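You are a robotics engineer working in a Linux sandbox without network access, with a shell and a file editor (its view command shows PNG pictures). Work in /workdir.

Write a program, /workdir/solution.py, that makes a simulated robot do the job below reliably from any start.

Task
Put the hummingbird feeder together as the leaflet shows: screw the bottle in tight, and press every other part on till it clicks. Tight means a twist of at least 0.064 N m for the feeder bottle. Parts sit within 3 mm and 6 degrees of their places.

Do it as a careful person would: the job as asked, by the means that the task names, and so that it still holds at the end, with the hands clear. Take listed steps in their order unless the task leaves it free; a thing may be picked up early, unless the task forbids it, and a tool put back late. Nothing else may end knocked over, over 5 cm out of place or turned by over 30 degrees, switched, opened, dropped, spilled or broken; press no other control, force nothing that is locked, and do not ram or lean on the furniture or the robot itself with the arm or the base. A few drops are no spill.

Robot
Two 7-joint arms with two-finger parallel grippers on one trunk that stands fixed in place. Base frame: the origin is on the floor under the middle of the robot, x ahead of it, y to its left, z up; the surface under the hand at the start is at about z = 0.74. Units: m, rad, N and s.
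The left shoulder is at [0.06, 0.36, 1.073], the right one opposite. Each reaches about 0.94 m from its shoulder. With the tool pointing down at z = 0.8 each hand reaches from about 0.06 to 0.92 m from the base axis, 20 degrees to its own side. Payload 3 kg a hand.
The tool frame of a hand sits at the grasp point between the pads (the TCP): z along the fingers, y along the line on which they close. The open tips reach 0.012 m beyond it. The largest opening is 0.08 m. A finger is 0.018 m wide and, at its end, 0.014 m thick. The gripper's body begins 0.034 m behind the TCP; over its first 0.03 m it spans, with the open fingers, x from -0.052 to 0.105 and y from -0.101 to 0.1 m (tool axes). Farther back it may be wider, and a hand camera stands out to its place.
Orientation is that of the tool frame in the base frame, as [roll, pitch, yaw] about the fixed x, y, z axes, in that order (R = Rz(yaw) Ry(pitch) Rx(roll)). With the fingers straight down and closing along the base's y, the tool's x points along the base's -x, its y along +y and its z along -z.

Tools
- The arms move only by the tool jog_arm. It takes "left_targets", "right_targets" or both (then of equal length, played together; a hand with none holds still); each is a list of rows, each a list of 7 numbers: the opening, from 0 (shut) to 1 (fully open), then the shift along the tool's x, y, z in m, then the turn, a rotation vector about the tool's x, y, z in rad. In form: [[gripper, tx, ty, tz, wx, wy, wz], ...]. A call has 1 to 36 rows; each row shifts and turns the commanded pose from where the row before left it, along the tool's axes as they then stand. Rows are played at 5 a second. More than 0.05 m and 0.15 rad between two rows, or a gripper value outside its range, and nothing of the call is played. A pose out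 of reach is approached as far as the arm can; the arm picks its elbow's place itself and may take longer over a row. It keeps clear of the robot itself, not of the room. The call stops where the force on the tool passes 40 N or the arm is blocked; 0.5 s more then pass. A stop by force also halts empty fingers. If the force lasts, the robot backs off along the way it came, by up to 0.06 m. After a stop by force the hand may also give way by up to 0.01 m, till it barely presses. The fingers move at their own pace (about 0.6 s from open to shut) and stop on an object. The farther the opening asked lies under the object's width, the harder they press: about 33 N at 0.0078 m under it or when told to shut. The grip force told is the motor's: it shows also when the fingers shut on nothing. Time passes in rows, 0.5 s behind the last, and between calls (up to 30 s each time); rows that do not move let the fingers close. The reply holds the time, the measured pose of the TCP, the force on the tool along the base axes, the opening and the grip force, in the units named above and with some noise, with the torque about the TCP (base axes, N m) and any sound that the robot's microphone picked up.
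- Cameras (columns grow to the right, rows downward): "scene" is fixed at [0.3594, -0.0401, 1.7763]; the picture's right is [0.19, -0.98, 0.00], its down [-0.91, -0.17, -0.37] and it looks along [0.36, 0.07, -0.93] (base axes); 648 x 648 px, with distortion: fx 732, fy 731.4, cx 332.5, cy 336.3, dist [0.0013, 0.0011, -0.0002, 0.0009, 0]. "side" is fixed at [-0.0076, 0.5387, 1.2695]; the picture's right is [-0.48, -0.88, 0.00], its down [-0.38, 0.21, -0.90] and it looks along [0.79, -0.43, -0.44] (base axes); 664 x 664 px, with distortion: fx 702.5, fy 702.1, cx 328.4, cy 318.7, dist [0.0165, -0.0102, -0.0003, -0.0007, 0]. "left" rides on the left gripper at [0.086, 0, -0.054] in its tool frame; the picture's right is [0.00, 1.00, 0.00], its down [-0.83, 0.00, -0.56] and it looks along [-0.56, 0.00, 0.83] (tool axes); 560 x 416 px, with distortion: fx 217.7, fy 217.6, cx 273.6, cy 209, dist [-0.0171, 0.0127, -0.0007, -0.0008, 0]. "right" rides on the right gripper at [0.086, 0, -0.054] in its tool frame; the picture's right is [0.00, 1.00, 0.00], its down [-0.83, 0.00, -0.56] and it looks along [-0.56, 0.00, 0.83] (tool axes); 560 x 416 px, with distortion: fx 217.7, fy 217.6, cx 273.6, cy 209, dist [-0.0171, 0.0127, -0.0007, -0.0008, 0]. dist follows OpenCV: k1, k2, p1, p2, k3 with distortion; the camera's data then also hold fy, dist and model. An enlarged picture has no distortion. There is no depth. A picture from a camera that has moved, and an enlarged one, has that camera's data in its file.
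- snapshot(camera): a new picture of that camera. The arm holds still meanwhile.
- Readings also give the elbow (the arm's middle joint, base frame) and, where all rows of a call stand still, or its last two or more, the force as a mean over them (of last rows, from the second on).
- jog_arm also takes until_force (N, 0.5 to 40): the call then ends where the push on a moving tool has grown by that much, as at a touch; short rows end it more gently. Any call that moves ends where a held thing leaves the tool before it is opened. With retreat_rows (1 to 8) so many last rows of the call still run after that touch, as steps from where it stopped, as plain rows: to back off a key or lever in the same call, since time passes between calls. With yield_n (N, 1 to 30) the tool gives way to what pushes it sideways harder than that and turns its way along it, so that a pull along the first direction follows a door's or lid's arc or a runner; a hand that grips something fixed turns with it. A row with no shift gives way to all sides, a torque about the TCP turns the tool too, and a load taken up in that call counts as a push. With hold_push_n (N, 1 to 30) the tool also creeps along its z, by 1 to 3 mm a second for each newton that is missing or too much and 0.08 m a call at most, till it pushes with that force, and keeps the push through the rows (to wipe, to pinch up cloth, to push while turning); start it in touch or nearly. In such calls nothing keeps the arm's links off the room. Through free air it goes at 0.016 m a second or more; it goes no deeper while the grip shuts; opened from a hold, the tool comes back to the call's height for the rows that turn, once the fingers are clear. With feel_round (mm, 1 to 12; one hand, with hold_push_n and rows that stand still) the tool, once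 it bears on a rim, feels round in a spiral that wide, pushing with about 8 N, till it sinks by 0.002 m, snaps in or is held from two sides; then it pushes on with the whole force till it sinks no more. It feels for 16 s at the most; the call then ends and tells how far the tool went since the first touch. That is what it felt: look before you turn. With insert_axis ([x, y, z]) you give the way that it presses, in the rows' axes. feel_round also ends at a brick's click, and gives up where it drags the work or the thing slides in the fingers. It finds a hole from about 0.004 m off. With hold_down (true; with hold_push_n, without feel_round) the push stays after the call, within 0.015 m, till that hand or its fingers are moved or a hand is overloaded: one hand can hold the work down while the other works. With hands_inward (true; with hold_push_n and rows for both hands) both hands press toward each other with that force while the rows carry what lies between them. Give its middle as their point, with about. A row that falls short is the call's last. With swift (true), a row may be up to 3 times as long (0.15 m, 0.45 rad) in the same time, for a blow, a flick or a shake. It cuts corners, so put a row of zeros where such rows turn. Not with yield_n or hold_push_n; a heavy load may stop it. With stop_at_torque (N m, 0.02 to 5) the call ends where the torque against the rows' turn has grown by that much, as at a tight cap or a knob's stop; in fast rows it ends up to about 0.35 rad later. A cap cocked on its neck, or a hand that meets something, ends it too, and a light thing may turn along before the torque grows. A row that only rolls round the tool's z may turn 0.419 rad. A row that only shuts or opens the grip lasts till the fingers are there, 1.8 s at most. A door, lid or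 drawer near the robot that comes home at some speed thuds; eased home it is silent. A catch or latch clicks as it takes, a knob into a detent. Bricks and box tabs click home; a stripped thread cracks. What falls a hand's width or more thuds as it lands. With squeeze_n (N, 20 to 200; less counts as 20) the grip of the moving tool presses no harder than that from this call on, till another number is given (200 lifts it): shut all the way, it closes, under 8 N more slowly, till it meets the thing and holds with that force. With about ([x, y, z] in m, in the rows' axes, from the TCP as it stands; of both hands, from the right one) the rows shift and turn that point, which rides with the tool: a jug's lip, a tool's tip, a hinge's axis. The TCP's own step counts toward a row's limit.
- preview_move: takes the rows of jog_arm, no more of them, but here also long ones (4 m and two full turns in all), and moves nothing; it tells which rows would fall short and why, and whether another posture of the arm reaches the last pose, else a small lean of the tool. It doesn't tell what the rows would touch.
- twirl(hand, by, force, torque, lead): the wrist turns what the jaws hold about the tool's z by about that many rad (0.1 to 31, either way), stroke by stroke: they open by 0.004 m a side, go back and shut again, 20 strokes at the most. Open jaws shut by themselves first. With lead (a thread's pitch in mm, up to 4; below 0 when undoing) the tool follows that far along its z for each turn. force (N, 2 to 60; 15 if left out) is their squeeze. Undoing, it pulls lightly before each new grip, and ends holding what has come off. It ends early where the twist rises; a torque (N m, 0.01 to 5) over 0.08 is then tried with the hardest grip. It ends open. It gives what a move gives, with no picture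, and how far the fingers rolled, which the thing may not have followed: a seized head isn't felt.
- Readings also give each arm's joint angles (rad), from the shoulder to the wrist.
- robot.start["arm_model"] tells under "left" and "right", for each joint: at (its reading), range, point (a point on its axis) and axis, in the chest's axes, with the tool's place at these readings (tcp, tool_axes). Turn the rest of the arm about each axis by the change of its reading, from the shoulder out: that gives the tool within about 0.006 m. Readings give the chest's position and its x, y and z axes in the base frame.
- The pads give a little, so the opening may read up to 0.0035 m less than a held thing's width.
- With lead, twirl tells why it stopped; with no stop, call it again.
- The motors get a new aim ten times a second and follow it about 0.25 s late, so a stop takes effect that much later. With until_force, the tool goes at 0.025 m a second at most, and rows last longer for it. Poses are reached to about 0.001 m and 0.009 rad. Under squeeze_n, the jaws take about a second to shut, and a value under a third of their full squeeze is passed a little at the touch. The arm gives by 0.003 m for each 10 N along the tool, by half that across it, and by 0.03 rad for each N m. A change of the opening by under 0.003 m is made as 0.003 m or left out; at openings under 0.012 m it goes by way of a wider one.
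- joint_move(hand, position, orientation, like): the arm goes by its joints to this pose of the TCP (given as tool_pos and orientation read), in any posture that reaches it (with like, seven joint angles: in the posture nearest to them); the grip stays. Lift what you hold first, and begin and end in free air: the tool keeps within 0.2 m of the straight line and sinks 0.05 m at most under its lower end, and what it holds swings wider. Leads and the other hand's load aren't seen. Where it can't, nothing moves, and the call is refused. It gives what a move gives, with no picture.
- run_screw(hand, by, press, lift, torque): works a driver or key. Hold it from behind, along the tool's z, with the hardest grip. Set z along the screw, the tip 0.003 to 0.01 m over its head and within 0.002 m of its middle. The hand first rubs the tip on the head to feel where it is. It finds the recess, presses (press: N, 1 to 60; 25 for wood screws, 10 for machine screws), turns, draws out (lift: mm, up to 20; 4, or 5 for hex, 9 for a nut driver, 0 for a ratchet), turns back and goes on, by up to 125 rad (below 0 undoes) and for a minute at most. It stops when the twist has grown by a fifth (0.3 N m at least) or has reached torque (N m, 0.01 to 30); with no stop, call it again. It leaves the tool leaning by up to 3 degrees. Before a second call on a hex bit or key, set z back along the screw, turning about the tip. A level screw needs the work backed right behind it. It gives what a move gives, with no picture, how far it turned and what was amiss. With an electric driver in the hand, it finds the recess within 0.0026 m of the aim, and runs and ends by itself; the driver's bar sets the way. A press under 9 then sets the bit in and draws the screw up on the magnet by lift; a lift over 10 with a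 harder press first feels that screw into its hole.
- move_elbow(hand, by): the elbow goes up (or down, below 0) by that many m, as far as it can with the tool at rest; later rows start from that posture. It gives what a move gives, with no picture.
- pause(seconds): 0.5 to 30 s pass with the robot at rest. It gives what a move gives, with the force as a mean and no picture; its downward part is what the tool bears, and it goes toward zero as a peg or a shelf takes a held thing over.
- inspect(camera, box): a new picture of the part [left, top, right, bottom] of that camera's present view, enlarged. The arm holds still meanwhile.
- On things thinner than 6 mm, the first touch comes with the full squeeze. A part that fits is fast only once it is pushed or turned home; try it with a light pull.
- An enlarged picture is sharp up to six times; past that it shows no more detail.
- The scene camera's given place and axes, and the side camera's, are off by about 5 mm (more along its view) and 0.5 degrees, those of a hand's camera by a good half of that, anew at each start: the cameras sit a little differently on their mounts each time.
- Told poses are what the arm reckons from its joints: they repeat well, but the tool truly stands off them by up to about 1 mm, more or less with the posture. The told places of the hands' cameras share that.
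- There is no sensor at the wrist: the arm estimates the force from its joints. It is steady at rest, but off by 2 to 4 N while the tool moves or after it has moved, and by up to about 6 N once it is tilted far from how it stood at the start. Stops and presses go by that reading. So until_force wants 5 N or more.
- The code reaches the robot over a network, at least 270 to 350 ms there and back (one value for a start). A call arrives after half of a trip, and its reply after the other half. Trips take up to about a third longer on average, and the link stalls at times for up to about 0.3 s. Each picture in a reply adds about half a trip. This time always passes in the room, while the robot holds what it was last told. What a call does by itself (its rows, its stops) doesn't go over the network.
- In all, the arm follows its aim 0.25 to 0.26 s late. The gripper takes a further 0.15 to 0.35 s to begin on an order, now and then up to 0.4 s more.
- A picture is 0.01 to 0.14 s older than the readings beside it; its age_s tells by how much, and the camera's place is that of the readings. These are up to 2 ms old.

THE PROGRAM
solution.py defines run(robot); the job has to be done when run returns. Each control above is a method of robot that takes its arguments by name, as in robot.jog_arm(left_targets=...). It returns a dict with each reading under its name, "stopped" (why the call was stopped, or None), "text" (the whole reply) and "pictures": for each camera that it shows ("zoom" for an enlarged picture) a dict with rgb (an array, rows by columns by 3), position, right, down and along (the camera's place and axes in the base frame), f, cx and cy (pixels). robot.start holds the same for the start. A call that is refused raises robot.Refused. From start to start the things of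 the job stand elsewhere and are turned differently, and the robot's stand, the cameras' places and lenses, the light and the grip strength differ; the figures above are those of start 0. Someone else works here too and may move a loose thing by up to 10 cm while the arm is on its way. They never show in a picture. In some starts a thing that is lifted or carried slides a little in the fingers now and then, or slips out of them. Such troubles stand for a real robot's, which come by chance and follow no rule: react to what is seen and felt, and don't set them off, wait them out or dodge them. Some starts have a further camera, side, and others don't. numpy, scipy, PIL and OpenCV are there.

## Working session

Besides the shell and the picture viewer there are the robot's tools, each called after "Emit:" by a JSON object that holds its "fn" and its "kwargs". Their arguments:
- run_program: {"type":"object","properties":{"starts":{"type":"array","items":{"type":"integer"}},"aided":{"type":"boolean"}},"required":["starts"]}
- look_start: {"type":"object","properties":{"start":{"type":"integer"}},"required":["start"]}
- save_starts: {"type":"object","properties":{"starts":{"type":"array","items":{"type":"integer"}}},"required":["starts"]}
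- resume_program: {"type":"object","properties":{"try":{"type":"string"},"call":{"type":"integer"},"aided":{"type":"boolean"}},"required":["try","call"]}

Start 0 reads:
time: 0.0
left_tool_pos: [0.5781, 0.3561, 1.0582]
left_orientation: [3.142, 0.0, 3.14]
left_ft_force: [0.0, 0.0, 0.0]
left_wrist_torque: [0.0, 0.0, 0.0]
left_finger_gap: 0.08
left_grasp_force: 0.1
left_joint angles: [0.01, -0.073, -0.003, 2.19, 0.0, 1.025, 0.007]
left_elbow: [0.1192, 0.36, 1.3941]
right_tool_pos: [0.5794, -0.2601, 1.032]
right_orientation: [3.141, 0.0, -3.142]
right_ft_force: [0.0, 0.0, 0.0]
right_wrist_torque: [0.0, 0.0, 0.0]
right_finger_gap: 0.08
right_grasp_force: 0.1
right_joint angles: [0.11, -0.014, 0.08, 2.19, 0.002, 0.963, 0.19]
right_elbow: [0.137, -0.3449, 1.39]
chest position: [-0.0001, 0.0001, 1.0732]
chest axes: [[1.0, -0.0004, 0.0], [0.0004, 1.0, 0.0], [0.0, 0.0, 1.0]]
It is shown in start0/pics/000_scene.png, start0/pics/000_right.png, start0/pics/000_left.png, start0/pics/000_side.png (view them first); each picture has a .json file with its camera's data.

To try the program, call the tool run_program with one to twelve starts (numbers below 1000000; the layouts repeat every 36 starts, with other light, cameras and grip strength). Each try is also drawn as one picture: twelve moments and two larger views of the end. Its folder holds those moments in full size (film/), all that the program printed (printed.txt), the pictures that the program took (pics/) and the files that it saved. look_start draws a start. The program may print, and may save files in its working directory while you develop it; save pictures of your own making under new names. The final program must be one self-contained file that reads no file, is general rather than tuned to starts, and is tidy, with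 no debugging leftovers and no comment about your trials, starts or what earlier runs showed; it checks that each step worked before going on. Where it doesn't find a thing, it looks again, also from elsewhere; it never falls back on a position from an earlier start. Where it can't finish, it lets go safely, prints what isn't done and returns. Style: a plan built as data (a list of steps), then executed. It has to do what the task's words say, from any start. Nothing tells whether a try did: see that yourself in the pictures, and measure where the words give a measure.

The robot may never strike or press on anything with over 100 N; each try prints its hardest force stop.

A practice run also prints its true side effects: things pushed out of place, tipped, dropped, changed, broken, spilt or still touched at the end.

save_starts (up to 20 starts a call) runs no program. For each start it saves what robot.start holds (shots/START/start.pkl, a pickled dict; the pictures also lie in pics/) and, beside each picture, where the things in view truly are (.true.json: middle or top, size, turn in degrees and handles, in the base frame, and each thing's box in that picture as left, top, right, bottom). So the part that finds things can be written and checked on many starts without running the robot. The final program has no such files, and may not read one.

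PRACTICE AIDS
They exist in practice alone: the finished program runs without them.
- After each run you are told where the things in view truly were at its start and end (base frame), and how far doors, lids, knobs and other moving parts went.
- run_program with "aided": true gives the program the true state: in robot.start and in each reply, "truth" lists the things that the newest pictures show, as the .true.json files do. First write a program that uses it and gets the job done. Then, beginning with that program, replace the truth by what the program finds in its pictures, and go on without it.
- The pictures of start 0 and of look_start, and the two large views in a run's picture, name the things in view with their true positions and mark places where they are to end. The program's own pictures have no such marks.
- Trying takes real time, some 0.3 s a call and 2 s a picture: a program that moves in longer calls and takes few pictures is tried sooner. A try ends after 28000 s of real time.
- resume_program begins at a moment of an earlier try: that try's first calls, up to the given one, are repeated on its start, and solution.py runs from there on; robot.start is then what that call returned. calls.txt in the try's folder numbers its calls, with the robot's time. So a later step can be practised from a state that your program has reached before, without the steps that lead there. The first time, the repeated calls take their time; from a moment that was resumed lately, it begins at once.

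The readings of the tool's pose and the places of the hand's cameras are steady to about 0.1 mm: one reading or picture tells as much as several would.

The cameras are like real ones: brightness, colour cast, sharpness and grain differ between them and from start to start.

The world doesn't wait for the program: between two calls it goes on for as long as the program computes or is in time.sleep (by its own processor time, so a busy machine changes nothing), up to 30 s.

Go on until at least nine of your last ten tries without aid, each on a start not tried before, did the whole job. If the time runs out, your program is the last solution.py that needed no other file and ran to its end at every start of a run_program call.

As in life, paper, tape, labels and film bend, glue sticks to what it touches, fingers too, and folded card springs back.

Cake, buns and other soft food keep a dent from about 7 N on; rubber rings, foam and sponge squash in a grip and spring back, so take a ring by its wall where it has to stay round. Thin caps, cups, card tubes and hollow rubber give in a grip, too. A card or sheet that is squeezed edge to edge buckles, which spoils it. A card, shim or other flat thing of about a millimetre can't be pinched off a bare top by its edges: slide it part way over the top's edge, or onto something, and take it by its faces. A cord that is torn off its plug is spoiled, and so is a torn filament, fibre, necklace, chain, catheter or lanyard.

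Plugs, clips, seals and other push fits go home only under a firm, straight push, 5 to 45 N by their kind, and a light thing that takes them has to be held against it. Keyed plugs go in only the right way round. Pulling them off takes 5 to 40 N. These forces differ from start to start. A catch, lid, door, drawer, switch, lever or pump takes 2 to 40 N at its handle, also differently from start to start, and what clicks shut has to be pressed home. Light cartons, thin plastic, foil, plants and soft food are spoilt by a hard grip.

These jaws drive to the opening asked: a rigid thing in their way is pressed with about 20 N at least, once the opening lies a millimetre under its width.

```bash
cd /workdir; ls -laR . | head -50; nproc; free -g; python3 -V; python3 -c "import cv2, scipy, numpy; print(cv2.__version__, scipy.__version__, numpy.__version__)"
```

```text
.:
total 16
drwxr-xr-x  4 agent agent 4096 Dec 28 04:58 .
drwxr-xr-x 22 root  root  4096 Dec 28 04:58 ..
drwxr-xr-x  2 agent agent 4096 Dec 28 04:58 pics
drwxr-xr-x  3 agent agent 4096 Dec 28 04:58 start0

./pics:
total 8
drwxr-xr-x 2 agent agent 4096 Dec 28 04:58 .
drwxr-xr-x 4 agent agent 4096 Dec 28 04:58 ..

./start0:
total 12
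drwxr-xr-x 3 agent agent 4096 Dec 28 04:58 .
drwxr-xr-x 4 agent agent 4096 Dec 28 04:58 ..
drwxr-xr-x 2 agent agent 4096 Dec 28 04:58 pics

./start0/pics:
total 1956
drwxr-xr-x 2 agent agent   4096 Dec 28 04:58 .
drwxr-xr-x 3 agent agent   4096 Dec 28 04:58 ..
-rw-r--r-- 1 agent agent    275 Jan  1  1970 000_left.json
-rw-r--r-- 1 agent agent 371271 Jan  1  1970 000_left.png
-rw-r--r-- 1 agent agent    271 Jan  1  1970 000_right.json
-rw-r--r-- 1 agent agent 356306 Jan  1  1970 000_right.png
-rw-r--r-- 1 agent agent    276 Jan  1  1970 000_scene.json
-rw-r--r-- 1 agent agent 566286 Jan  1  1970 000_scene.png
-rw-r--r-- 1 agent agent    278 Jan  1  1970 000_side.json
-rw-r--r-- 1 agent agent 678492 Jan  1  1970 000_side.png
2
               total        used        free      shared  buff/cache   available
Mem:               3           0           3           0           0           3
Swap:              0           0           0
Python 3.13.15
4.12.0 1.16.1 2.3.5
```

View /workdir/start0/pics/000_scene.png

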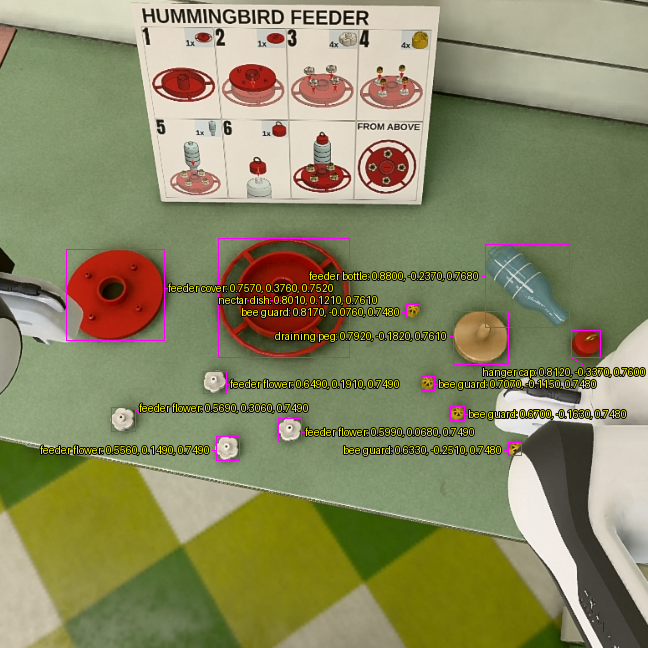

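View /workdir/start0/pics/000_side.png

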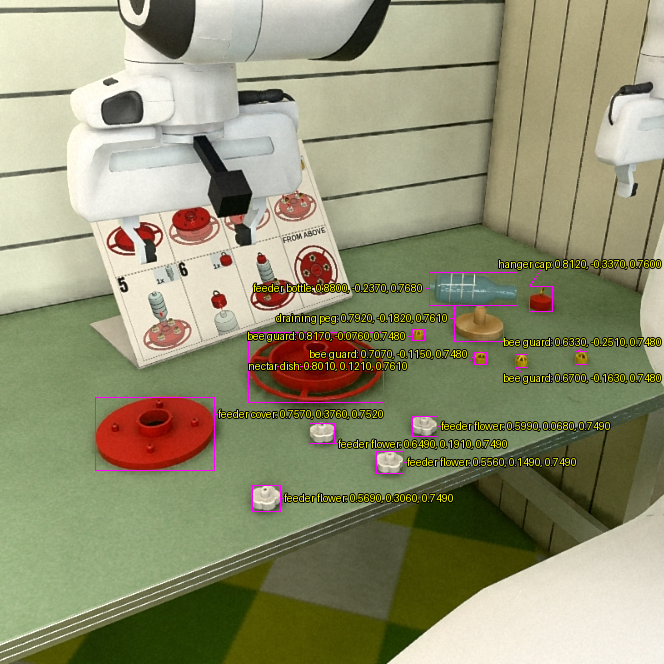

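View /workdir/start0/pics/000_left.png

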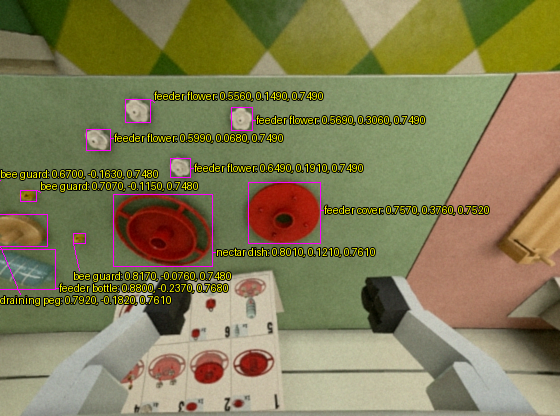

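View /workdir/start0/pics/000_right.png

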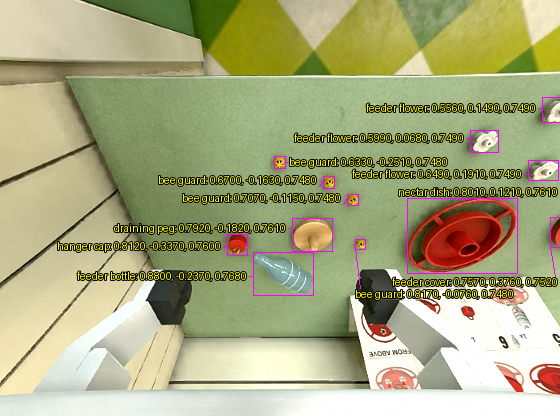

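Emit:
{"fn": "save_starts", "kwargs": {"starts": [0,1,2,3,4,5,6,7,8,9,10,11,12,13,14,15,16,17,18,19]}}

```text
shots/0: start.pkl, pics/000_scene.true.json, pics/000_right.true.json, pics/000_left.true.json, pics/000_side.true.json
shots/1: start.pkl, pics/000_scene.true.json, pics/000_right.true.json, pics/000_left.true.json, pics/000_side.true.json
shots/2: start.pkl, pics/000_scene.true.json, pics/000_right.true.json, pics/000_left.true.json, pics/000_side.true.json
shots/3: start.pkl, pics/000_scene.true.json, pics/000_right.true.json, pics/000_left.true.json, pics/000_side.true.json
shots/4: start.pkl, pics/000_scene.true.json, pics/000_right.true.json, pics/000_left.true.json, pics/000_side.true.json
shots/5: start.pkl, pics/000_scene.true.json, pics/000_right.true.json, pics/000_left.true.json, pics/000_side.true.json
shots/6: start.pkl, pics/000_scene.true.json, pics/000_right.true.json, pics/000_left.true.json, pics/000_side.true.json
shots/7: start.pkl, pics/000_scene.true.json, pics/000_right.true.json, pics/000_left.true.json, pics/000_side.true.json
shots/8: start.pkl, pics/000_scene.true.json, pics/000_right.true.json, pics/000_left.true.json, pics/000_side.true.json
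shots/9: start.pkl, pics/000_scene.true.json, pics/000_right.true.json, pics/000_left.true.json, pics/000_side.true.json
shots/10: start.pkl, pics/000_scene.true.json, pics/000_right.true.json, pics/000_left.true.json, pics/000_side.true.json
shots/11: start.pkl, pics/000_scene.true.json, pics/000_right.true.json, pics/000_left.true.json, pics/000_side.true.json
shots/12: start.pkl, pics/000_scene.true.json, pics/000_right.true.json, pics/000_left.true.json, pics/000_side.true.json
shots/13: start.pkl, pics/000_scene.true.json, pics/000_right.true.json, pics/000_left.true.json, pics/000_side.true.json
shots/14: start.pkl, pics/000_scene.true.json, pics/000_right.true.json, pics/000_left.true.json, pics/000_side.true.json
shots/15: start.pkl, pics/000_scene.true.json, pics/000_right.true.json, pics/000_left.true.json, pics/000_side.true.json
shots/16: start.pkl, pics/000_scene.true.json, pics/000_right.true.json, pics/000_left.true.json, pics/000_side.true.json
shots/17: start.pkl, pics/000_scene.true.json, pics/000_right.true.json, pics/000_left.true.json, pics/000_side.true.json
shots/18: start.pkl, pics/000_scene.true.json, pics/000_right.true.json, pics/000_left.true.json, pics/000_side.true.json
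shots/19: start.pkl, pics/000_scene.true.json, pics/000_right.true.json, pics/000_left.true.json, pics/000_side.true.json
```

```bash
cd /workdir; cat start0/pics/*.json; ls -R shots | head -40
```

```text
{"position": [0.4913, 0.3555, 1.1133], "right": [0.001, 1.0, 0.0002], "down": [0.8274, -0.0009, 0.5617], "along": [0.5617, -0.0003, -0.8274], "f": 217.7, "cx": 273.6, "cy": 209.0, "fy": 217.6, "dist": [-0.0171, 0.0127, -0.0007, -0.0008, 0], "model": "radial", "age_s": 0.037}{"position": [0.493, -0.2595, 1.0863], "right": [-0.0, 1.0, 0.0009], "down": [0.8271, -0.0004, 0.562], "along": [0.562, 0.0008, -0.8271], "f": 217.7, "cx": 273.6, "cy": 209.0, "fy": 217.6, "dist": [-0.0171, 0.0127, -0.0007, -0.0008, 0], "model": "radial", "age_s": 0.039}{"position": [0.3594, -0.0401, 1.7763], "right": [0.1882, -0.9821, 0.0], "down": [-0.9122, -0.1748, -0.3707], "along": [0.364, 0.0698, -0.9288], "f": 732.0, "cx": 332.5, "cy": 336.3, "fy": 731.4, "dist": [0.0013, 0.0011, -0.0002, 0.0009, 0], "model": "radial", "age_s": 0.065}{"position": [-0.0076, 0.5387, 1.2695], "right": [-0.477, -0.8789, 0.0], "down": [-0.3833, 0.208, -0.8999], "along": [0.7909, -0.4292, -0.4361], "f": 702.5, "cx": 328.4, "cy": 318.7, "fy": 702.1, "dist": [0.0165, -0.0102, -0.0003, -0.0007, 0], "model": "radial", "age_s": 0.084}shots:
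0
1
10
11
12
13
14
15
16
17
18
19
2
3
4
5
6
7
8
9

shots/0:
pics
start.pkl

shots/0/pics:
000_left.json
000_left.png
000_left.true.json
000_right.json
000_right.png
000_right.true.json
000_scene.json
000_scene.png
000_scene.true.json
000_side.json
000_side.png
000_side.true.json
```

Emit:
{"fn": "save_starts", "kwargs": {"starts": [20,21,22,23,24,25,26,27,28,29,30,31,32,33,34,35]}}

```text
shots/20: start.pkl, pics/000_scene.true.json, pics/000_right.true.json, pics/000_left.true.json, pics/000_side.true.json
shots/21: start.pkl, pics/000_scene.true.json, pics/000_right.true.json, pics/000_left.true.json, pics/000_side.true.json
shots/22: start.pkl, pics/000_scene.true.json, pics/000_right.true.json, pics/000_left.true.json, pics/000_side.true.json
shots/23: start.pkl, pics/000_scene.true.json, pics/000_right.true.json, pics/000_left.true.json, pics/000_side.true.json
shots/24: start.pkl, pics/000_scene.true.json, pics/000_right.true.json, pics/000_left.true.json, pics/000_side.true.json
shots/25: start.pkl, pics/000_scene.true.json, pics/000_right.true.json, pics/000_left.true.json, pics/000_side.true.json
shots/26: start.pkl, pics/000_scene.true.json, pics/000_right.true.json, pics/000_left.true.json, pics/000_side.true.json
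shots/27: start.pkl, pics/000_scene.true.json, pics/000_right.true.json, pics/000_left.true.json, pics/000_side.true.json
shots/28: start.pkl, pics/000_scene.true.json, pics/000_right.true.json, pics/000_left.true.json, pics/000_side.true.json
shots/29: start.pkl, pics/000_scene.true.json, pics/000_right.true.json, pics/000_left.true.json, pics/000_side.true.json
shots/30: start.pkl, pics/000_scene.true.json, pics/000_right.true.json, pics/000_left.true.json, pics/000_side.true.json
shots/31: start.pkl, pics/000_scene.true.json, pics/000_right.true.json, pics/000_left.true.json, pics/000_side.true.json
shots/32: start.pkl, pics/000_scene.true.json, pics/000_right.true.json, pics/000_left.true.json, pics/000_side.true.json
shots/33: start.pkl, pics/000_scene.true.json, pics/000_right.true.json, pics/000_left.true.json, pics/000_side.true.json
shots/34: start.pkl, pics/000_scene.true.json, pics/000_right.true.json, pics/000_left.true.json, pics/000_side.true.json
shots/35: start.pkl, pics/000_scene.true.json, pics/000_right.true.json, pics/000_left.true.json, pics/000_side.true.json
```

```bash
cd /workdir; cat shots/0/pics/000_scene.true.json; python3 -c "
import pickle,numpy as np
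d=pickle.load(open('shots/0/start.pkl','rb'))
for k,v in d.items():
    if k=='pictures':
        for c,p in v.items(): print(c,{a:(b.shape if hasattr(b,'shape') else b) for a,b in p.items()})
    else: print(k,':',v)
"
```

```text
{"time_s": 0.0, "things": [{"name": "nectar dish", "centre": [0.801, 0.121, 0.761], "size": [0.203, 0.203, 0.042], "yaw": -84.0, "tilt": 0, "foot_top_z": [0.74, 0.782], "box": [218, 238, 349, 357]}, {"name": "feeder cover", "centre": [0.757, 0.376, 0.752], "size": [0.148, 0.148, 0.025], "yaw": 157.0, "tilt": 0, "foot_top_z": [0.74, 0.765], "box": [66, 249, 164, 340]}, {"name": "feeder flower", "centre": [0.569, 0.306, 0.749], "size": [0.032, 0.03, 0.018], "yaw": -42.0, "tilt": 0, "foot_top_z": [0.74, 0.758], "box": [111, 407, 135, 431]}, {"name": "bee guard", "centre": [0.707, -0.115, 0.748], "size": [0.018, 0.017, 0.016], "yaw": 33.0, "tilt": 0, "foot_top_z": [0.74, 0.756], "box": [421, 376, 434, 390]}, {"name": "feeder flower", "centre": [0.599, 0.068, 0.749], "size": [0.032, 0.03, 0.018], "yaw": 163.0, "tilt": 0, "foot_top_z": [0.74, 0.758], "box": [278, 418, 301, 441]}, {"name": "bee guard", "centre": [0.633, -0.251, 0.748], "size": [0.018, 0.017, 0.016], "yaw": -55.0, "tilt": 0, "foot_top_z": [0.74, 0.756], "box": [508, 442, 521, 455]}, {"name": "feeder flower", "centre": [0.649, 0.191, 0.749], "size": [0.032, 0.03, 0.018], "yaw": 52.0, "tilt": 0, "foot_top_z": [0.74, 0.758], "box": [203, 371, 226, 393]}, {"name": "bee guard", "centre": [0.67, -0.163, 0.748], "size": [0.018, 0.017, 0.016], "yaw": -17.0, "tilt": 0, "foot_top_z": [0.74, 0.756], "box": [450, 406, 464, 420]}, {"name": "feeder flower", "centre": [0.556, 0.149, 0.749], "size": [0.032, 0.03, 0.018], "yaw": -37.0, "tilt": 0, "foot_top_z": [0.74, 0.758], "box": [216, 436, 239, 460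]}, {"name": "bee guard", "centre": [0.817, -0.076, 0.748], "size": [0.018, 0.017, 0.016], "yaw": 178.0, "tilt": 0, "foot_top_z": [0.74, 0.756], "box": [406, 304, 419, 317]}, {"name": "feeder bottle", "centre": [0.88, -0.237, 0.768], "size": [0.056, 0.056, 0.153], "yaw": -130.0, "tilt": 90, "foot_top_z": [0.74, 0.796], "box": [485, 244, 569, 327]}, {"name": "hanger cap", "centre": [0.812, -0.337, 0.76], "size": [0.038, 0.038, 0.04], "yaw": 121.0, "tilt": 0, "foot_top_z": [0.74, 0.78], "box": [571, 330, 600, 357]}, {"name": "draining peg", "centre": [0.792, -0.182, 0.761], "size": [0.08, 0.08, 0.042], "yaw": -72.0, "tilt": 0, "foot_top_z": [0.74, 0.782], "box": [453, 311, 508, 364]}]}stopped : None
text : time: 0.0
left_tool_pos: [0.5781, 0.3561, 1.0582]
left_orientation: [3.142, 0.0, 3.14]
left_ft_force: [0.0, 0.0, 0.0]
left_wrist_torque: [0.0, 0.0, 0.0]
left_finger_gap: 0.08
left_grasp_force: 0.1
left_joint angles: [0.01, -0.073, -0.003, 2.19, 0.0, 1.025, 0.007]
left_elbow: [0.1192, 0.36, 1.3941]
right_tool_pos: [0.5794, -0.2601, 1.032]
right_orientation: [3.141, 0.0, -3.142]
right_ft_force: [0.0, 0.0, 0.0]
right_wrist_torque: [0.0, 0.0, 0.0]
right_finger_gap: 0.08
right_grasp_force: 0.1
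right_joint angles: [0.11, -0.014, 0.08, 2.19, 0.002, 0.963, 0.19]
right_elbow: [0.137, -0.3449, 1.39]
chest position: [-0.0001, 0.0001, 1.0732]
chest axes: [[1.0, -0.0004, 0.0], [0.0004, 1.0, 0.0], [0.0, 0.0, 1.0]]
time : 0.0
left_tool_pos : [0.5781, 0.3561, 1.0582]
left_orientation : [3.142, 0.0, 3.14]
left_ft_force : [0.0, 0.0, 0.0]
left_wrist_torque : [0.0, 0.0, 0.0]
left_finger_gap : 0.08
left_grasp_force : 0.1
left_joint angles : [0.01, -0.073, -0.003, 2.19, 0.0, 1.025, 0.007]
left_elbow : [0.1192, 0.36, 1.3941]
right_tool_pos : [0.5794, -0.2601, 1.032]
right_orientation : [3.141, 0.0, -3.142]
right_ft_force : [0.0, 0.0, 0.0]
right_wrist_torque : [0.0, 0.0, 0.0]
right_finger_gap : 0.08
right_grasp_force : 0.1
right_joint angles : [0.11, -0.014, 0.08, 2.19, 0.002, 0.963, 0.19]
right_elbow : [0.137, -0.3449, 1.39]
chest position : [-0.0001, 0.0001, 1.0732]
chest axes : [[1.0, -0.0004, 0.0], [0.0004, 1.0, 0.0], [0.0, 0.0, 1.0]]
scene {'position': (3,), 'right': (3,), 'down': (3,), 'along': (3,), 'f': 732.0, 'cx': 332.5, 'cy': 336.3, 'fy': 731.4, 'dist': (5,), 'model': 'radial', 'age_s': 0.065, 'rgb': (648, 648, 3)}
right {'position': (3,), 'right': (3,), 'down': (3,), 'along': (3,), 'f': 217.7, 'cx': 273.6, 'cy': 209.0, 'fy': 217.6, 'dist': (5,), 'model': 'radial', 'age_s': 0.039, 'rgb': (416, 560, 3)}
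left {'position': (3,), 'right': (3,), 'down': (3,), 'along': (3,), 'f': 217.7, 'cx': 273.6, 'cy': 209.0, 'fy': 217.6, 'dist': (5,), 'model': 'radial', 'age_s': 0.037, 'rgb': (416, 560, 3)}
side {'position': (3,), 'right': (3,), 'down': (3,), 'along': (3,), 'f': 702.5, 'cx': 328.4, 'cy': 318.7, 'fy': 702.1, 'dist': (5,), 'model': 'radial', 'age_s': 0.084, 'rgb': (664, 664, 3)}
arm_model : {'left': {'at': [0.00995, -0.07383, -0.00262, 2.19091, 0.00017, 1.02398, 0.00611], 'range': [[-2.86234, 2.86234], [-1.72788, 1.72788], [-2.86234, 2.86234], [0.10472, 3.03687], [-2.86234, 2.86234], [-0.57596, 3.12414], [-3.64774, 2.07694]], 'point': [[0.06, 0.36, 0.0], [0.06, 0.36, 0.0], [0.0367, 0.3602, 0.3151], [0.1189, 0.3596, 0.3212], [0.4899, 0.3569, 0.1923], [0.4899, 0.3569, 0.1923], [0.578, 0.3563, 0.0853]], 'axis': [[0.0, 0.0, -1.0], [0.0099, 1.0, 0.0], [0.0738, -0.0007, -0.9973], [0.0073, 1.0, -0.0002], [-0.8545, 0.0063, 0.5194], [0.0072, 1.0, -0.0003], [-0.0006, 0.0004, 1.0]], 'slides': [False, False, False, False, False, False, False], 'tcp': [0.578, 0.3562, -0.0147], 'tool_axes': [[-1.0, 0.001, -0.0006], [0.001, 1.0, -0.0004], [0.0006, -0.0004, -1.0]]}, 'right': {'at': [0.11048, -0.01326, 0.07994, 2.19056, 0.00105, 0.96342, 0.19024], 'range': [[-2.86234, 2.86234], [-1.72788, 1.72788], [-2.86234, 2.86234], [0.10472, 3.03687], [-2.86234, 2.86234], [-0.57596, 3.12414], [-3.64774, 2.07694]], 'point': [[0.06, -0.36, 0.0], [0.06, -0.36, 0.0], [0.0558, -0.3605, 0.316], [0.1368, -0.3448, 0.3171], [0.4928, -0.2764, 0.1659], [0.4928, -0.2764, 0.1659], [0.5794, -0.2597, 0.059]], 'axis': [[0.0, 0.0, 1.0], [-0.1103, 0.9939, 0.0], [-0.0132, -0.0015, 0.9999], [-0.1893, 0.9819, -0.0011], [0.8069, 0.155, -0.5701], [-0.1887, 0.982, -0.0001], [0.0009, 0.0, -1.0]], 'slides': [False, False, False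, False, False, False, False], 'tcp': [0.5794, -0.2597, -0.041], 'tool_axes': [[-1.0, 0.0003, -0.0009], [0.0003, 1.0, 0.0], [0.0009, 0.0, -1.0]]}}
```

```bash
cd /workdir; cat > /tmp/ov.py <<'E'
import pickle,json,glob,numpy as np,cv2
for s in range(36):
    d=pickle.load(open(f'shots/{s}/start.pkl','rb'))
    T={}
    best=[]
    for f in glob.glob(f'shots/{s}/pics/*.true.json'):
        for t in json.load(open(f))['things']:
            T[(t['name'],tuple(t['centre']))]=t
    print('---',s,list(d['pictures']),d['left_tool_pos'],d['right_tool_pos'],d['chest position'], d['pictures']['scene']['position'])
    for k in sorted(T):
        t=T[k]
        print('   ',t['name'],t['centre'],t['size'],t['yaw'],t['tilt'],t['foot_top_z'])
E
python3 /tmp/ov.py > /tmp/ov.txt; head -90 /tmp/ov.txt; grep -e '---' /tmp/ov.txt
python3 - <<'E'
import cv2,numpy as np
for k in range(3):
    ims=[]
    for s in range(12*k,12*k+12):
        im=cv2.imread(f'/workdir/shots/{s}/pics/000_scene.png'); im=cv2.resize(im,(500,500),interpolation=cv2.INTER_AREA)
        cv2.putText(im,str(s),(5,490),0,1,(255,255,0),2); ims.append(im)
    cv2.imwrite(f'/tmp/m{k}.png',np.vstack([np.hstack(ims[i*4:i*4+4]) for i in range(3)]))
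E
```

```text
--- 0 ['scene', 'right', 'left', 'side'] [0.5781, 0.3561, 1.0582] [0.5794, -0.2601, 1.032] [-0.0001, 0.0001, 1.0732] [ 0.3594 -0.0401  1.7763]
    bee guard [0.633, -0.251, 0.748] [0.018, 0.017, 0.016] -55.0 0 [0.74, 0.756]
    bee guard [0.67, -0.163, 0.748] [0.018, 0.017, 0.016] -17.0 0 [0.74, 0.756]
    bee guard [0.707, -0.115, 0.748] [0.018, 0.017, 0.016] 33.0 0 [0.74, 0.756]
    bee guard [0.817, -0.076, 0.748] [0.018, 0.017, 0.016] 178.0 0 [0.74, 0.756]
    draining peg [0.792, -0.182, 0.761] [0.08, 0.08, 0.042] -72.0 0 [0.74, 0.782]
    feeder bottle [0.88, -0.237, 0.768] [0.056, 0.056, 0.153] -130.0 90 [0.74, 0.796]
    feeder cover [0.757, 0.376, 0.752] [0.148, 0.148, 0.025] 157.0 0 [0.74, 0.765]
    feeder flower [0.556, 0.149, 0.749] [0.032, 0.03, 0.018] -37.0 0 [0.74, 0.758]
    feeder flower [0.569, 0.306, 0.749] [0.032, 0.03, 0.018] -42.0 0 [0.74, 0.758]
    feeder flower [0.599, 0.068, 0.749] [0.032, 0.03, 0.018] 163.0 0 [0.74, 0.758]
    feeder flower [0.649, 0.191, 0.749] [0.032, 0.03, 0.018] 52.0 0 [0.74, 0.758]
    hanger cap [0.812, -0.337, 0.76] [0.038, 0.038, 0.04] 121.0 0 [0.74, 0.78]
    nectar dish [0.801, 0.121, 0.761] [0.203, 0.203, 0.042] -84.0 0 [0.74, 0.782]
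--- 1 ['scene', 'right', 'left', 'side'] [0.4508, 0.2755, 1.0771] [0.5239, -0.1867, 0.9839] [0.0, -0.0001, 1.0731] [0.4538 0.7285 1.5973]
    bee guard [0.526, 0.114, 0.748] [0.018, 0.017, 0.016] 0.0 0 [0.74, 0.756]
    bee guard [0.572, -0.182, 0.748] [0.018, 0.017, 0.016] 35.0 0 [0.74, 0.756]
    bee guard [0.631, -0.227, 0.748] [0.018, 0.017, 0.016] 99.0 0 [0.74, 0.756]
    bee guard [0.729, -0.078, 0.748] [0.018, 0.017, 0.016] -42.0 0 [0.74, 0.756]
    draining peg [0.772, -0.179, 0.761] [0.08, 0.08, 0.042] -90.0 0 [0.74, 0.782]
    feeder bottle [0.702, -0.345, 0.768] [0.056, 0.056, 0.153] 116.0 90 [0.74, 0.796]
    feeder cover [0.746, 0.402, 0.752] [0.148, 0.148, 0.025] 110.0 0 [0.74, 0.765]
    feeder flower [0.563, 0.074, 0.749] [0.032, 0.03, 0.018] 89.0 0 [0.74, 0.758]
    feeder flower [0.564, 0.475, 0.749] [0.032, 0.03, 0.018] 120.0 0 [0.74, 0.758]
    feeder flower [0.583, -0.05, 0.749] [0.032, 0.03, 0.018] 123.0 0 [0.74, 0.758]
    feeder flower [0.585, 0.279, 0.749] [0.032, 0.03, 0.018] -15.0 0 [0.74, 0.758]
    hanger cap [0.626, -0.283, 0.76] [0.038, 0.038, 0.04] -146.0 0 [0.74, 0.78]
    nectar dish [0.738, 0.075, 0.761] [0.203, 0.203, 0.042] -89.0 0 [0.74, 0.782]
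--- 2 ['scene', 'right', 'left', 'side'] [0.5549, 0.2066, 1.0796] [0.4943, -0.2725, 1.0263] [-0.0001, 0.0, 1.073] [0.1077 0.7573 1.4376]
    bee guard [0.628, -0.291, 0.748] [0.018, 0.017, 0.016] -130.0 0 [0.74, 0.756]
    bee guard [0.67, -0.156, 0.748] [0.018, 0.017, 0.016] -153.0 0 [0.74, 0.756]
    bee guard [0.682, -0.233, 0.748] [0.018, 0.017, 0.016] 5.0 0 [0.74, 0.756]
    bee guard [0.822, -0.314, 0.748] [0.018, 0.017, 0.016] -73.0 0 [0.74, 0.756]
    draining peg [0.772, -0.129, 0.761] [0.08, 0.08, 0.042] -90.0 0 [0.74, 0.782]
    feeder bottle [0.648, -0.08, 0.768] [0.056, 0.056, 0.153] 36.0 90 [0.74, 0.796]
    feeder cover [0.698, 0.307, 0.752] [0.148, 0.148, 0.025] 31.0 0 [0.74, 0.765]
    feeder flower [0.556, 0.347, 0.749] [0.032, 0.03, 0.018] 125.0 0 [0.74, 0.758]
    feeder flower [0.566, 0.051, 0.749] [0.032, 0.03, 0.018] -110.0 0 [0.74, 0.758]
    feeder flower [0.635, 0.566, 0.749] [0.032, 0.03, 0.018] -93.0 0 [0.74, 0.758]
    feeder flower [0.823, 0.467, 0.749] [0.032, 0.03, 0.018] 176.0 0 [0.74, 0.758]
    hanger cap [0.582, -0.238, 0.76] [0.038, 0.038, 0.04] -177.0 0 [0.74, 0.78]
    nectar dish [0.722, 0.081, 0.761] [0.203, 0.203, 0.042] -90.0 0 [0.74, 0.782]
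--- 3 ['scene', 'right', 'left', 'side'] [0.5013, 0.1389, 0.9874] [0.462, -0.2451, 1.0561] [0.0003, 0.0, 1.0732] [ 1.0269 -0.4048  1.6426]
    bee guard [0.558, -0.105, 0.748] [0.018, 0.017, 0.016] 86.0 0 [0.74, 0.756]
    bee guard [0.605, -0.264, 0.748] [0.018, 0.017, 0.016] -7.0 0 [0.74, 0.756]
    bee guard [0.651, -0.329, 0.748] [0.018, 0.017, 0.016] 21.0 0 [0.74, 0.756]
    bee guard [0.819, -0.253, 0.748] [0.018, 0.017, 0.016] -6.0 0 [0.74, 0.756]
    draining peg [0.772, -0.179, 0.761] [0.08, 0.08, 0.042] -90.0 0 [0.74, 0.782]
    feeder bottle [0.626, -0.389, 0.768] [0.056, 0.056, 0.153] 3.0 90 [0.74, 0.796]
    feeder cover [0.834, 0.27, 0.752] [0.148, 0.148, 0.025] 88.0 0 [0.74, 0.765]
    feeder flower [0.557, 0.066, 0.749] [0.032, 0.03, 0.018] 42.0 0 [0.74, 0.758]
    feeder flower [0.631, 0.134, 0.749] [0.032, 0.03, 0.018] 152.0 0 [0.74, 0.758]
    feeder flower [0.695, 0.432, 0.749] [0.032, 0.03, 0.018] -86.0 0 [0.74, 0.758]
    feeder flower [0.711, 0.166, 0.749] [0.032, 0.03, 0.018] -172.0 0 [0.74, 0.758]
    hanger cap [0.581, -0.17, 0.76] [0.038, 0.038, 0.04] -98.0 0 [0.74, 0.78]
    nectar dish [0.761, -0.012, 0.761] [0.203, 0.203, 0.042] 178.0 0 [0.74, 0.782]
--- 4 ['scene', 'right', 'left', 'side'] [0.6048, 0.1704, 1.0222] [0.5282, -0.3408, 0.999] [-0.0, -0.0, 1.0729] [0.8419 0.9786 1.7338]
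    bee guard [0.562, -0.122, 0.748] [0.018, 0.017, 0.016] 139.0 0 [0.74, 0.756]
    bee guard [0.599, -0.289, 0.748] [0.018, 0.017, 0.016] 2.0 0 [0.74, 0.756]
    bee guard [0.618, 0.017, 0.748] [0.018, 0.017, 0.016] -58.0 0 [0.74, 0.756]
    bee guard [0.702, -0.512, 0.748] [0.018, 0.017, 0.016] 27.0 0 [0.74, 0.756]
    draining peg [0.772, -0.329, 0.761] [0.08, 0.08, 0.042] -90.0 0 [0.74, 0.782]
    feeder bottle [0.867, -0.227, 0.768] [0.056, 0.056, 0.153] -85.0 90 [0.74, 0.796]
    feeder cover [0.82, 0.083, 0.752] [0.148, 0.148, 0.025] -180.0 0 [0.74, 0.765]
    feeder flower [0.614, 0.335, 0.749] [0.032, 0.03, 0.018] -27.0 0 [0.74, 0.758]
    feeder flower [0.665, 0.069, 0.749] [0.032, 0.03, 0.018] -156.0 0 [0.74, 0.758]
    feeder flower [0.672, 0.151, 0.749] [0.032, 0.03, 0.018] 35.0 0 [0.74, 0.758]
    feeder flower [0.691, 0.247, 0.749] [0.032, 0.03, 0.018] 131.0 0 [0.74, 0.758]
    hanger cap [0.723, -0.42, 0.76] [0.038, 0.038, 0.04] -164.0 0 [0.74, 0.78]
    nectar dish [0.694, -0.14, 0.761] [0.203, 0.203, 0.042] -90.0 0 [0.74, 0.782]
--- 5 ['scene', 'right', 'left', 'side'] [0.5805, -0.0421, 1.0633] [0.4032, -0.4719, 1.0667] [0.0, 0.0001, 1.0727] [0.9635 0.0263 1.6127]
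    bee guard [0.273, -0.586, 0.748] [0.018, 0.017, 0.016] -129.0 0 [0.74, 0.756]
    bee guard [0.337, -0.714, 0.748] [0.018, 0.017, 0.016] -70.0 0 [0.74, 0.756]
    bee guard [0.443, -0.329, 0.748] [0.018, 0.017, 0.016] -152.0 0 [0.74, 0.756]
    bee guard [0.617, -0.216, 0.748] [0.018, 0.017, 0.016] 89.0 0 [0.74, 0.756]
    draining peg [0.49, -0.601, 0.761] [0.08, 0.08, 0.042] -135.0 0 [0.74, 0.782]
    feeder bottle [0.277, -0.661, 0.768] [0.056, 0.056, 0.153] -106.0 90 [0.74, 0.796]
    feeder cover [0.839, -0.317, 0.752] [0.148, 0.148, 0.025] -146.0 0 [0.74, 0.765]
    feeder flower [0.518, -0.294, 0.749] [0.032, 0.03, 0.018] -136.0 0 [0.74, 0.758]
    feeder flower [0.662, -0.16, 0.749] [0.032, 0.03, 0.018] 45.0 0 [0.74, 0.758]
    feeder flower [0.747, -0.188, 0.749] [0.032, 0.03, 0.018] 85.0 0 [0.74, 0.758]
    feeder flower [0.81, -0.08, 0.749] [0.032, 0.03, 0.018] 50.0 0 [0.74, 0.758]
    hanger cap [0.527, -0.709, 0.76] [0.038, 0.038, 0.04] 149.0 0 [0.74, 0.78]
    nectar dish [0.605, -0.441, 0.761] [0.203, 0.203, 0.042] 154.0 0 [0.74, 0.782]
--- 6 ['scene', 'right', 'left', 'side'] [0.5498, 0.2135, 1.0004] [0.4795, -0.2501, 1.0723] [-0.0, -0.0001, 1.073] [1.0244 0.4833 1.6072]
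    bee guard [0.567, -0.052, 0.748] [0.018, 0.017, 0.016] 89.0 0 [0.74, 0.756]
    bee guard [0.626, -0.226, 0.748] [0.018, 0.017, 0.016] -87.0 0 [0.74, 0.756]
    bee guard [0.652, -0.458, 0.748] [0.018, 0.017, 0.016] 38.0 0 [0.74, 0.756]
    bee guard [0.675, -0.314, 0.748] [0.018, 0.017, 0.016] 27.0 0 [0.74, 0.756]
    draining peg [0.768, -0.238, 0.761] [0.08, 0.08, 0.042] -61.0 0 [0.74, 0.782]
--- 0 ['scene', 'right', 'left', 'side'] [0.5781, 0.3561, 1.0582] [0.5794, -0.2601, 1.032] [-0.0001, 0.0001, 1.0732] [ 0.3594 -0.0401  1.7763]
--- 1 ['scene', 'right', 'left', 'side'] [0.4508, 0.2755, 1.0771] [0.5239, -0.1867, 0.9839] [0.0, -0.0001, 1.0731] [0.4538 0.7285 1.5973]
--- 2 ['scene', 'right', 'left', 'side'] [0.5549, 0.2066, 1.0796] [0.4943, -0.2725, 1.0263] [-0.0001, 0.0, 1.073] [0.1077 0.7573 1.4376]
--- 3 ['scene', 'right', 'left', 'side'] [0.5013, 0.1389, 0.9874] [0.462, -0.2451, 1.0561] [0.0003, 0.0, 1.0732] [ 1.0269 -0.4048  1.6426]
--- 4 ['scene', 'right', 'left', 'side'] [0.6048, 0.1704, 1.0222] [0.5282, -0.3408, 0.999] [-0.0, -0.0, 1.0729] [0.8419 0.9786 1.7338]
--- 5 ['scene', 'right', 'left', 'side'] [0.5805, -0.0421, 1.0633] [0.4032, -0.4719, 1.0667] [0.0, 0.0001, 1.0727] [0.9635 0.0263 1.6127]
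--- 6 ['scene', 'right', 'left', 'side'] [0.5498, 0.2135, 1.0004] [0.4795, -0.2501, 1.0723] [-0.0, -0.0001, 1.073] [1.0244 0.4833 1.6072]
--- 7 ['scene', 'right', 'left', 'side'] [0.4264, 0.2987, 1.0417] [0.4787, -0.0776, 1.0287] [0.0, -0.0001, 1.0731] [0.3696 1.2492 2.1715]
--- 8 ['scene', 'right', 'left', 'side'] [0.5997, 0.2527, 1.0597] [0.5762, -0.1645, 1.0446] [-0.0, 0.0001, 1.073] [0.9157 0.9951 1.7059]
--- 9 ['scene', 'right', 'left', 'side'] [0.5382, -0.0317, 1.0577] [0.3735, -0.4495, 1.0021] [-0.0001, 0.0, 1.073] [ 0.4199 -0.8846  1.6143]
--- 10 ['scene', 'right', 'left', 'side'] [0.6608, 0.1954, 1.0145] [0.5206, -0.2886, 1.0594] [-0.0001, 0.0002, 1.073] [1.0882 0.2529 1.7015]
--- 11 ['scene', 'right', 'left', 'side'] [0.5468, 0.3228, 1.0546] [0.5875, -0.2231, 1.0361] [0.0001, -0.0, 1.0731] [-0.4541  1.645   2.1034]
--- 12 ['scene', 'right', 'left', 'side'] [0.5569, -0.1049, 1.0434] [0.4374, -0.5168, 1.0714] [0.0, 0.0001, 1.0729] [0.9511 0.3053 1.3706]
--- 13 ['scene', 'right', 'left', 'side'] [0.5787, 0.1772, 0.9927] [0.5502, -0.2688, 1.0599] [0.0, -0.0001, 1.073] [0.2721 1.0326 1.5602]
--- 14 ['scene', 'right', 'left', 'side'] [0.5308, 0.3136, 0.9963] [0.5393, -0.1339, 1.0799] [-0.0001, -0.0, 1.073] [1.0767 0.693  1.5605]
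--- 15 ['scene', 'right', 'left', 'side'] [0.4892, 0.2336, 1.0774] [0.5225, -0.2456, 1.0237] [-0.0001, -0.0, 1.0731] [0.6731 0.7021 1.5276]
--- 16 ['scene', 'right', 'left', 'side'] [0.5639, 0.1061, 1.016] [0.4724, -0.2658, 0.9894] [-0.0001, -0.0001, 1.0731] [0.3204 0.9484 1.5521]
--- 17 ['scene', 'right', 'left', 'side'] [0.6565, 0.1661, 1.0235] [0.4849, -0.3114, 0.9993] [0.0002, -0.0002, 1.0732] [1.0348 0.5626 1.44  ]
--- 18 ['scene', 'right', 'left', 'side'] [0.5586, 0.1594, 1.0265] [0.5939, -0.2257, 1.0691] [-0.0001, -0.0001, 1.0731] [ 1.0579 -0.5267  1.5884]
--- 19 ['scene', 'right', 'left', 'side'] [0.5293, 0.2899, 0.9837] [0.471, -0.2379, 1.0361] [0.0, 0.0001, 1.0729] [0.9462 1.0094 1.6901]
--- 20 ['scene', 'right', 'left', 'side'] [0.5153, 0.1332, 1.0294] [0.6044, -0.3285, 1.0108] [-0.0, 0.0, 1.0728] [ 1.1098 -0.4837  1.6592]
--- 21 ['scene', 'right', 'left', 'side'] [0.6507, 0.2092, 1.0857] [0.578, -0.334, 0.9979] [0.0, 0.0001, 1.073] [0.2171 0.7405 1.4479]
--- 22 ['scene', 'right', 'left', 'side'] [0.5677, 0.1548, 0.9874] [0.5026, -0.2125, 1.0618] [-0.0001, 0.0001, 1.0731] [0.1107 0.9639 1.5438]
--- 23 ['scene', 'right', 'left', 'side'] [0.5221, 0.2375, 1.0503] [0.6576, -0.2258, 1.0407] [0.0001, -0.0001, 1.073] [0.5138 0.8568 1.3757]
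--- 24 ['scene', 'right', 'left', 'side'] [0.4839, 0.0393, 1.0238] [0.5158, -0.3585, 1.0718] [0.0, 0.0, 1.0729] [ 1.0437 -0.5296  1.6709]
--- 25 ['scene', 'right', 'left', 'side'] [0.5446, 0.3046, 1.0052] [0.608, -0.3003, 1.0257] [-0.0001, -0.0002, 1.0731] [ 1.0725 -0.3211  1.7112]
--- 26 ['scene', 'right', 'left', 'side'] [0.4894, 0.1869, 1.0881] [0.5664, -0.2334, 1.0027] [0.0001, -0.0001, 1.0729] [0.518  0.627  1.6628]
--- 27 ['scene', 'right', 'left', 'side'] [0.6378, 0.109, 1.0125] [0.5101, -0.2889, 1.052] [0.0001, 0.0001, 1.0729] [ 0.9969 -0.3968  1.6535]
--- 28 ['scene', 'right', 'left', 'side'] [0.5695, 0.2538, 1.0248] [0.4872, -0.2049, 1.0368] [0.0, 0.0002, 1.073] [ 0.9891 -0.4454  1.6304]
--- 29 ['scene', 'right', 'left', 'side'] [0.4964, 0.2866, 1.0332] [0.6378, -0.2316, 1.0253] [0.0002, 0.0002, 1.0731] [1.0912 0.6899 1.4663]
--- 30 ['scene', 'right', 'left', 'side'] [0.6212, 0.3011, 1.0038] [0.5007, -0.2113, 1.0251] [-0.0002, 0.0001, 1.0731] [0.4071 0.8296 1.3969]
--- 31 ['scene', 'right', 'left', 'side'] [0.6114, 0.2454, 1.0055] [0.5615, -0.2003, 1.0699] [-0.0, -0.0, 1.073] [ 0.8718 -0.4503  1.6555]
--- 32 ['scene', 'right', 'left', 'side'] [0.484, 0.2239, 1.0213] [0.571, -0.1088, 1.078] [-0.0001, 0.0, 1.0729] [0.45   0.8925 1.4181]
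--- 33 ['scene', 'right', 'left', 'side'] [0.5481, 0.1813, 1.0872] [0.5506, -0.1834, 1.0149] [0.0002, 0.0, 1.073] [0.4138 0.7655 1.4901]
--- 34 ['scene', 'right', 'left', 'side'] [0.5035, 0.1526, 1.0335] [0.4888, -0.1829, 1.0459] [-0.0, 0.0001, 1.0731] [0.5033 0.77   1.553 ]
--- 35 ['scene', 'right', 'left', 'side'] [0.6661, 0.2124, 1.0408] [0.6154, -0.2666, 1.0754] [0.0002, 0.0, 1.073] [0.1901 0.7833 1.4817]
```

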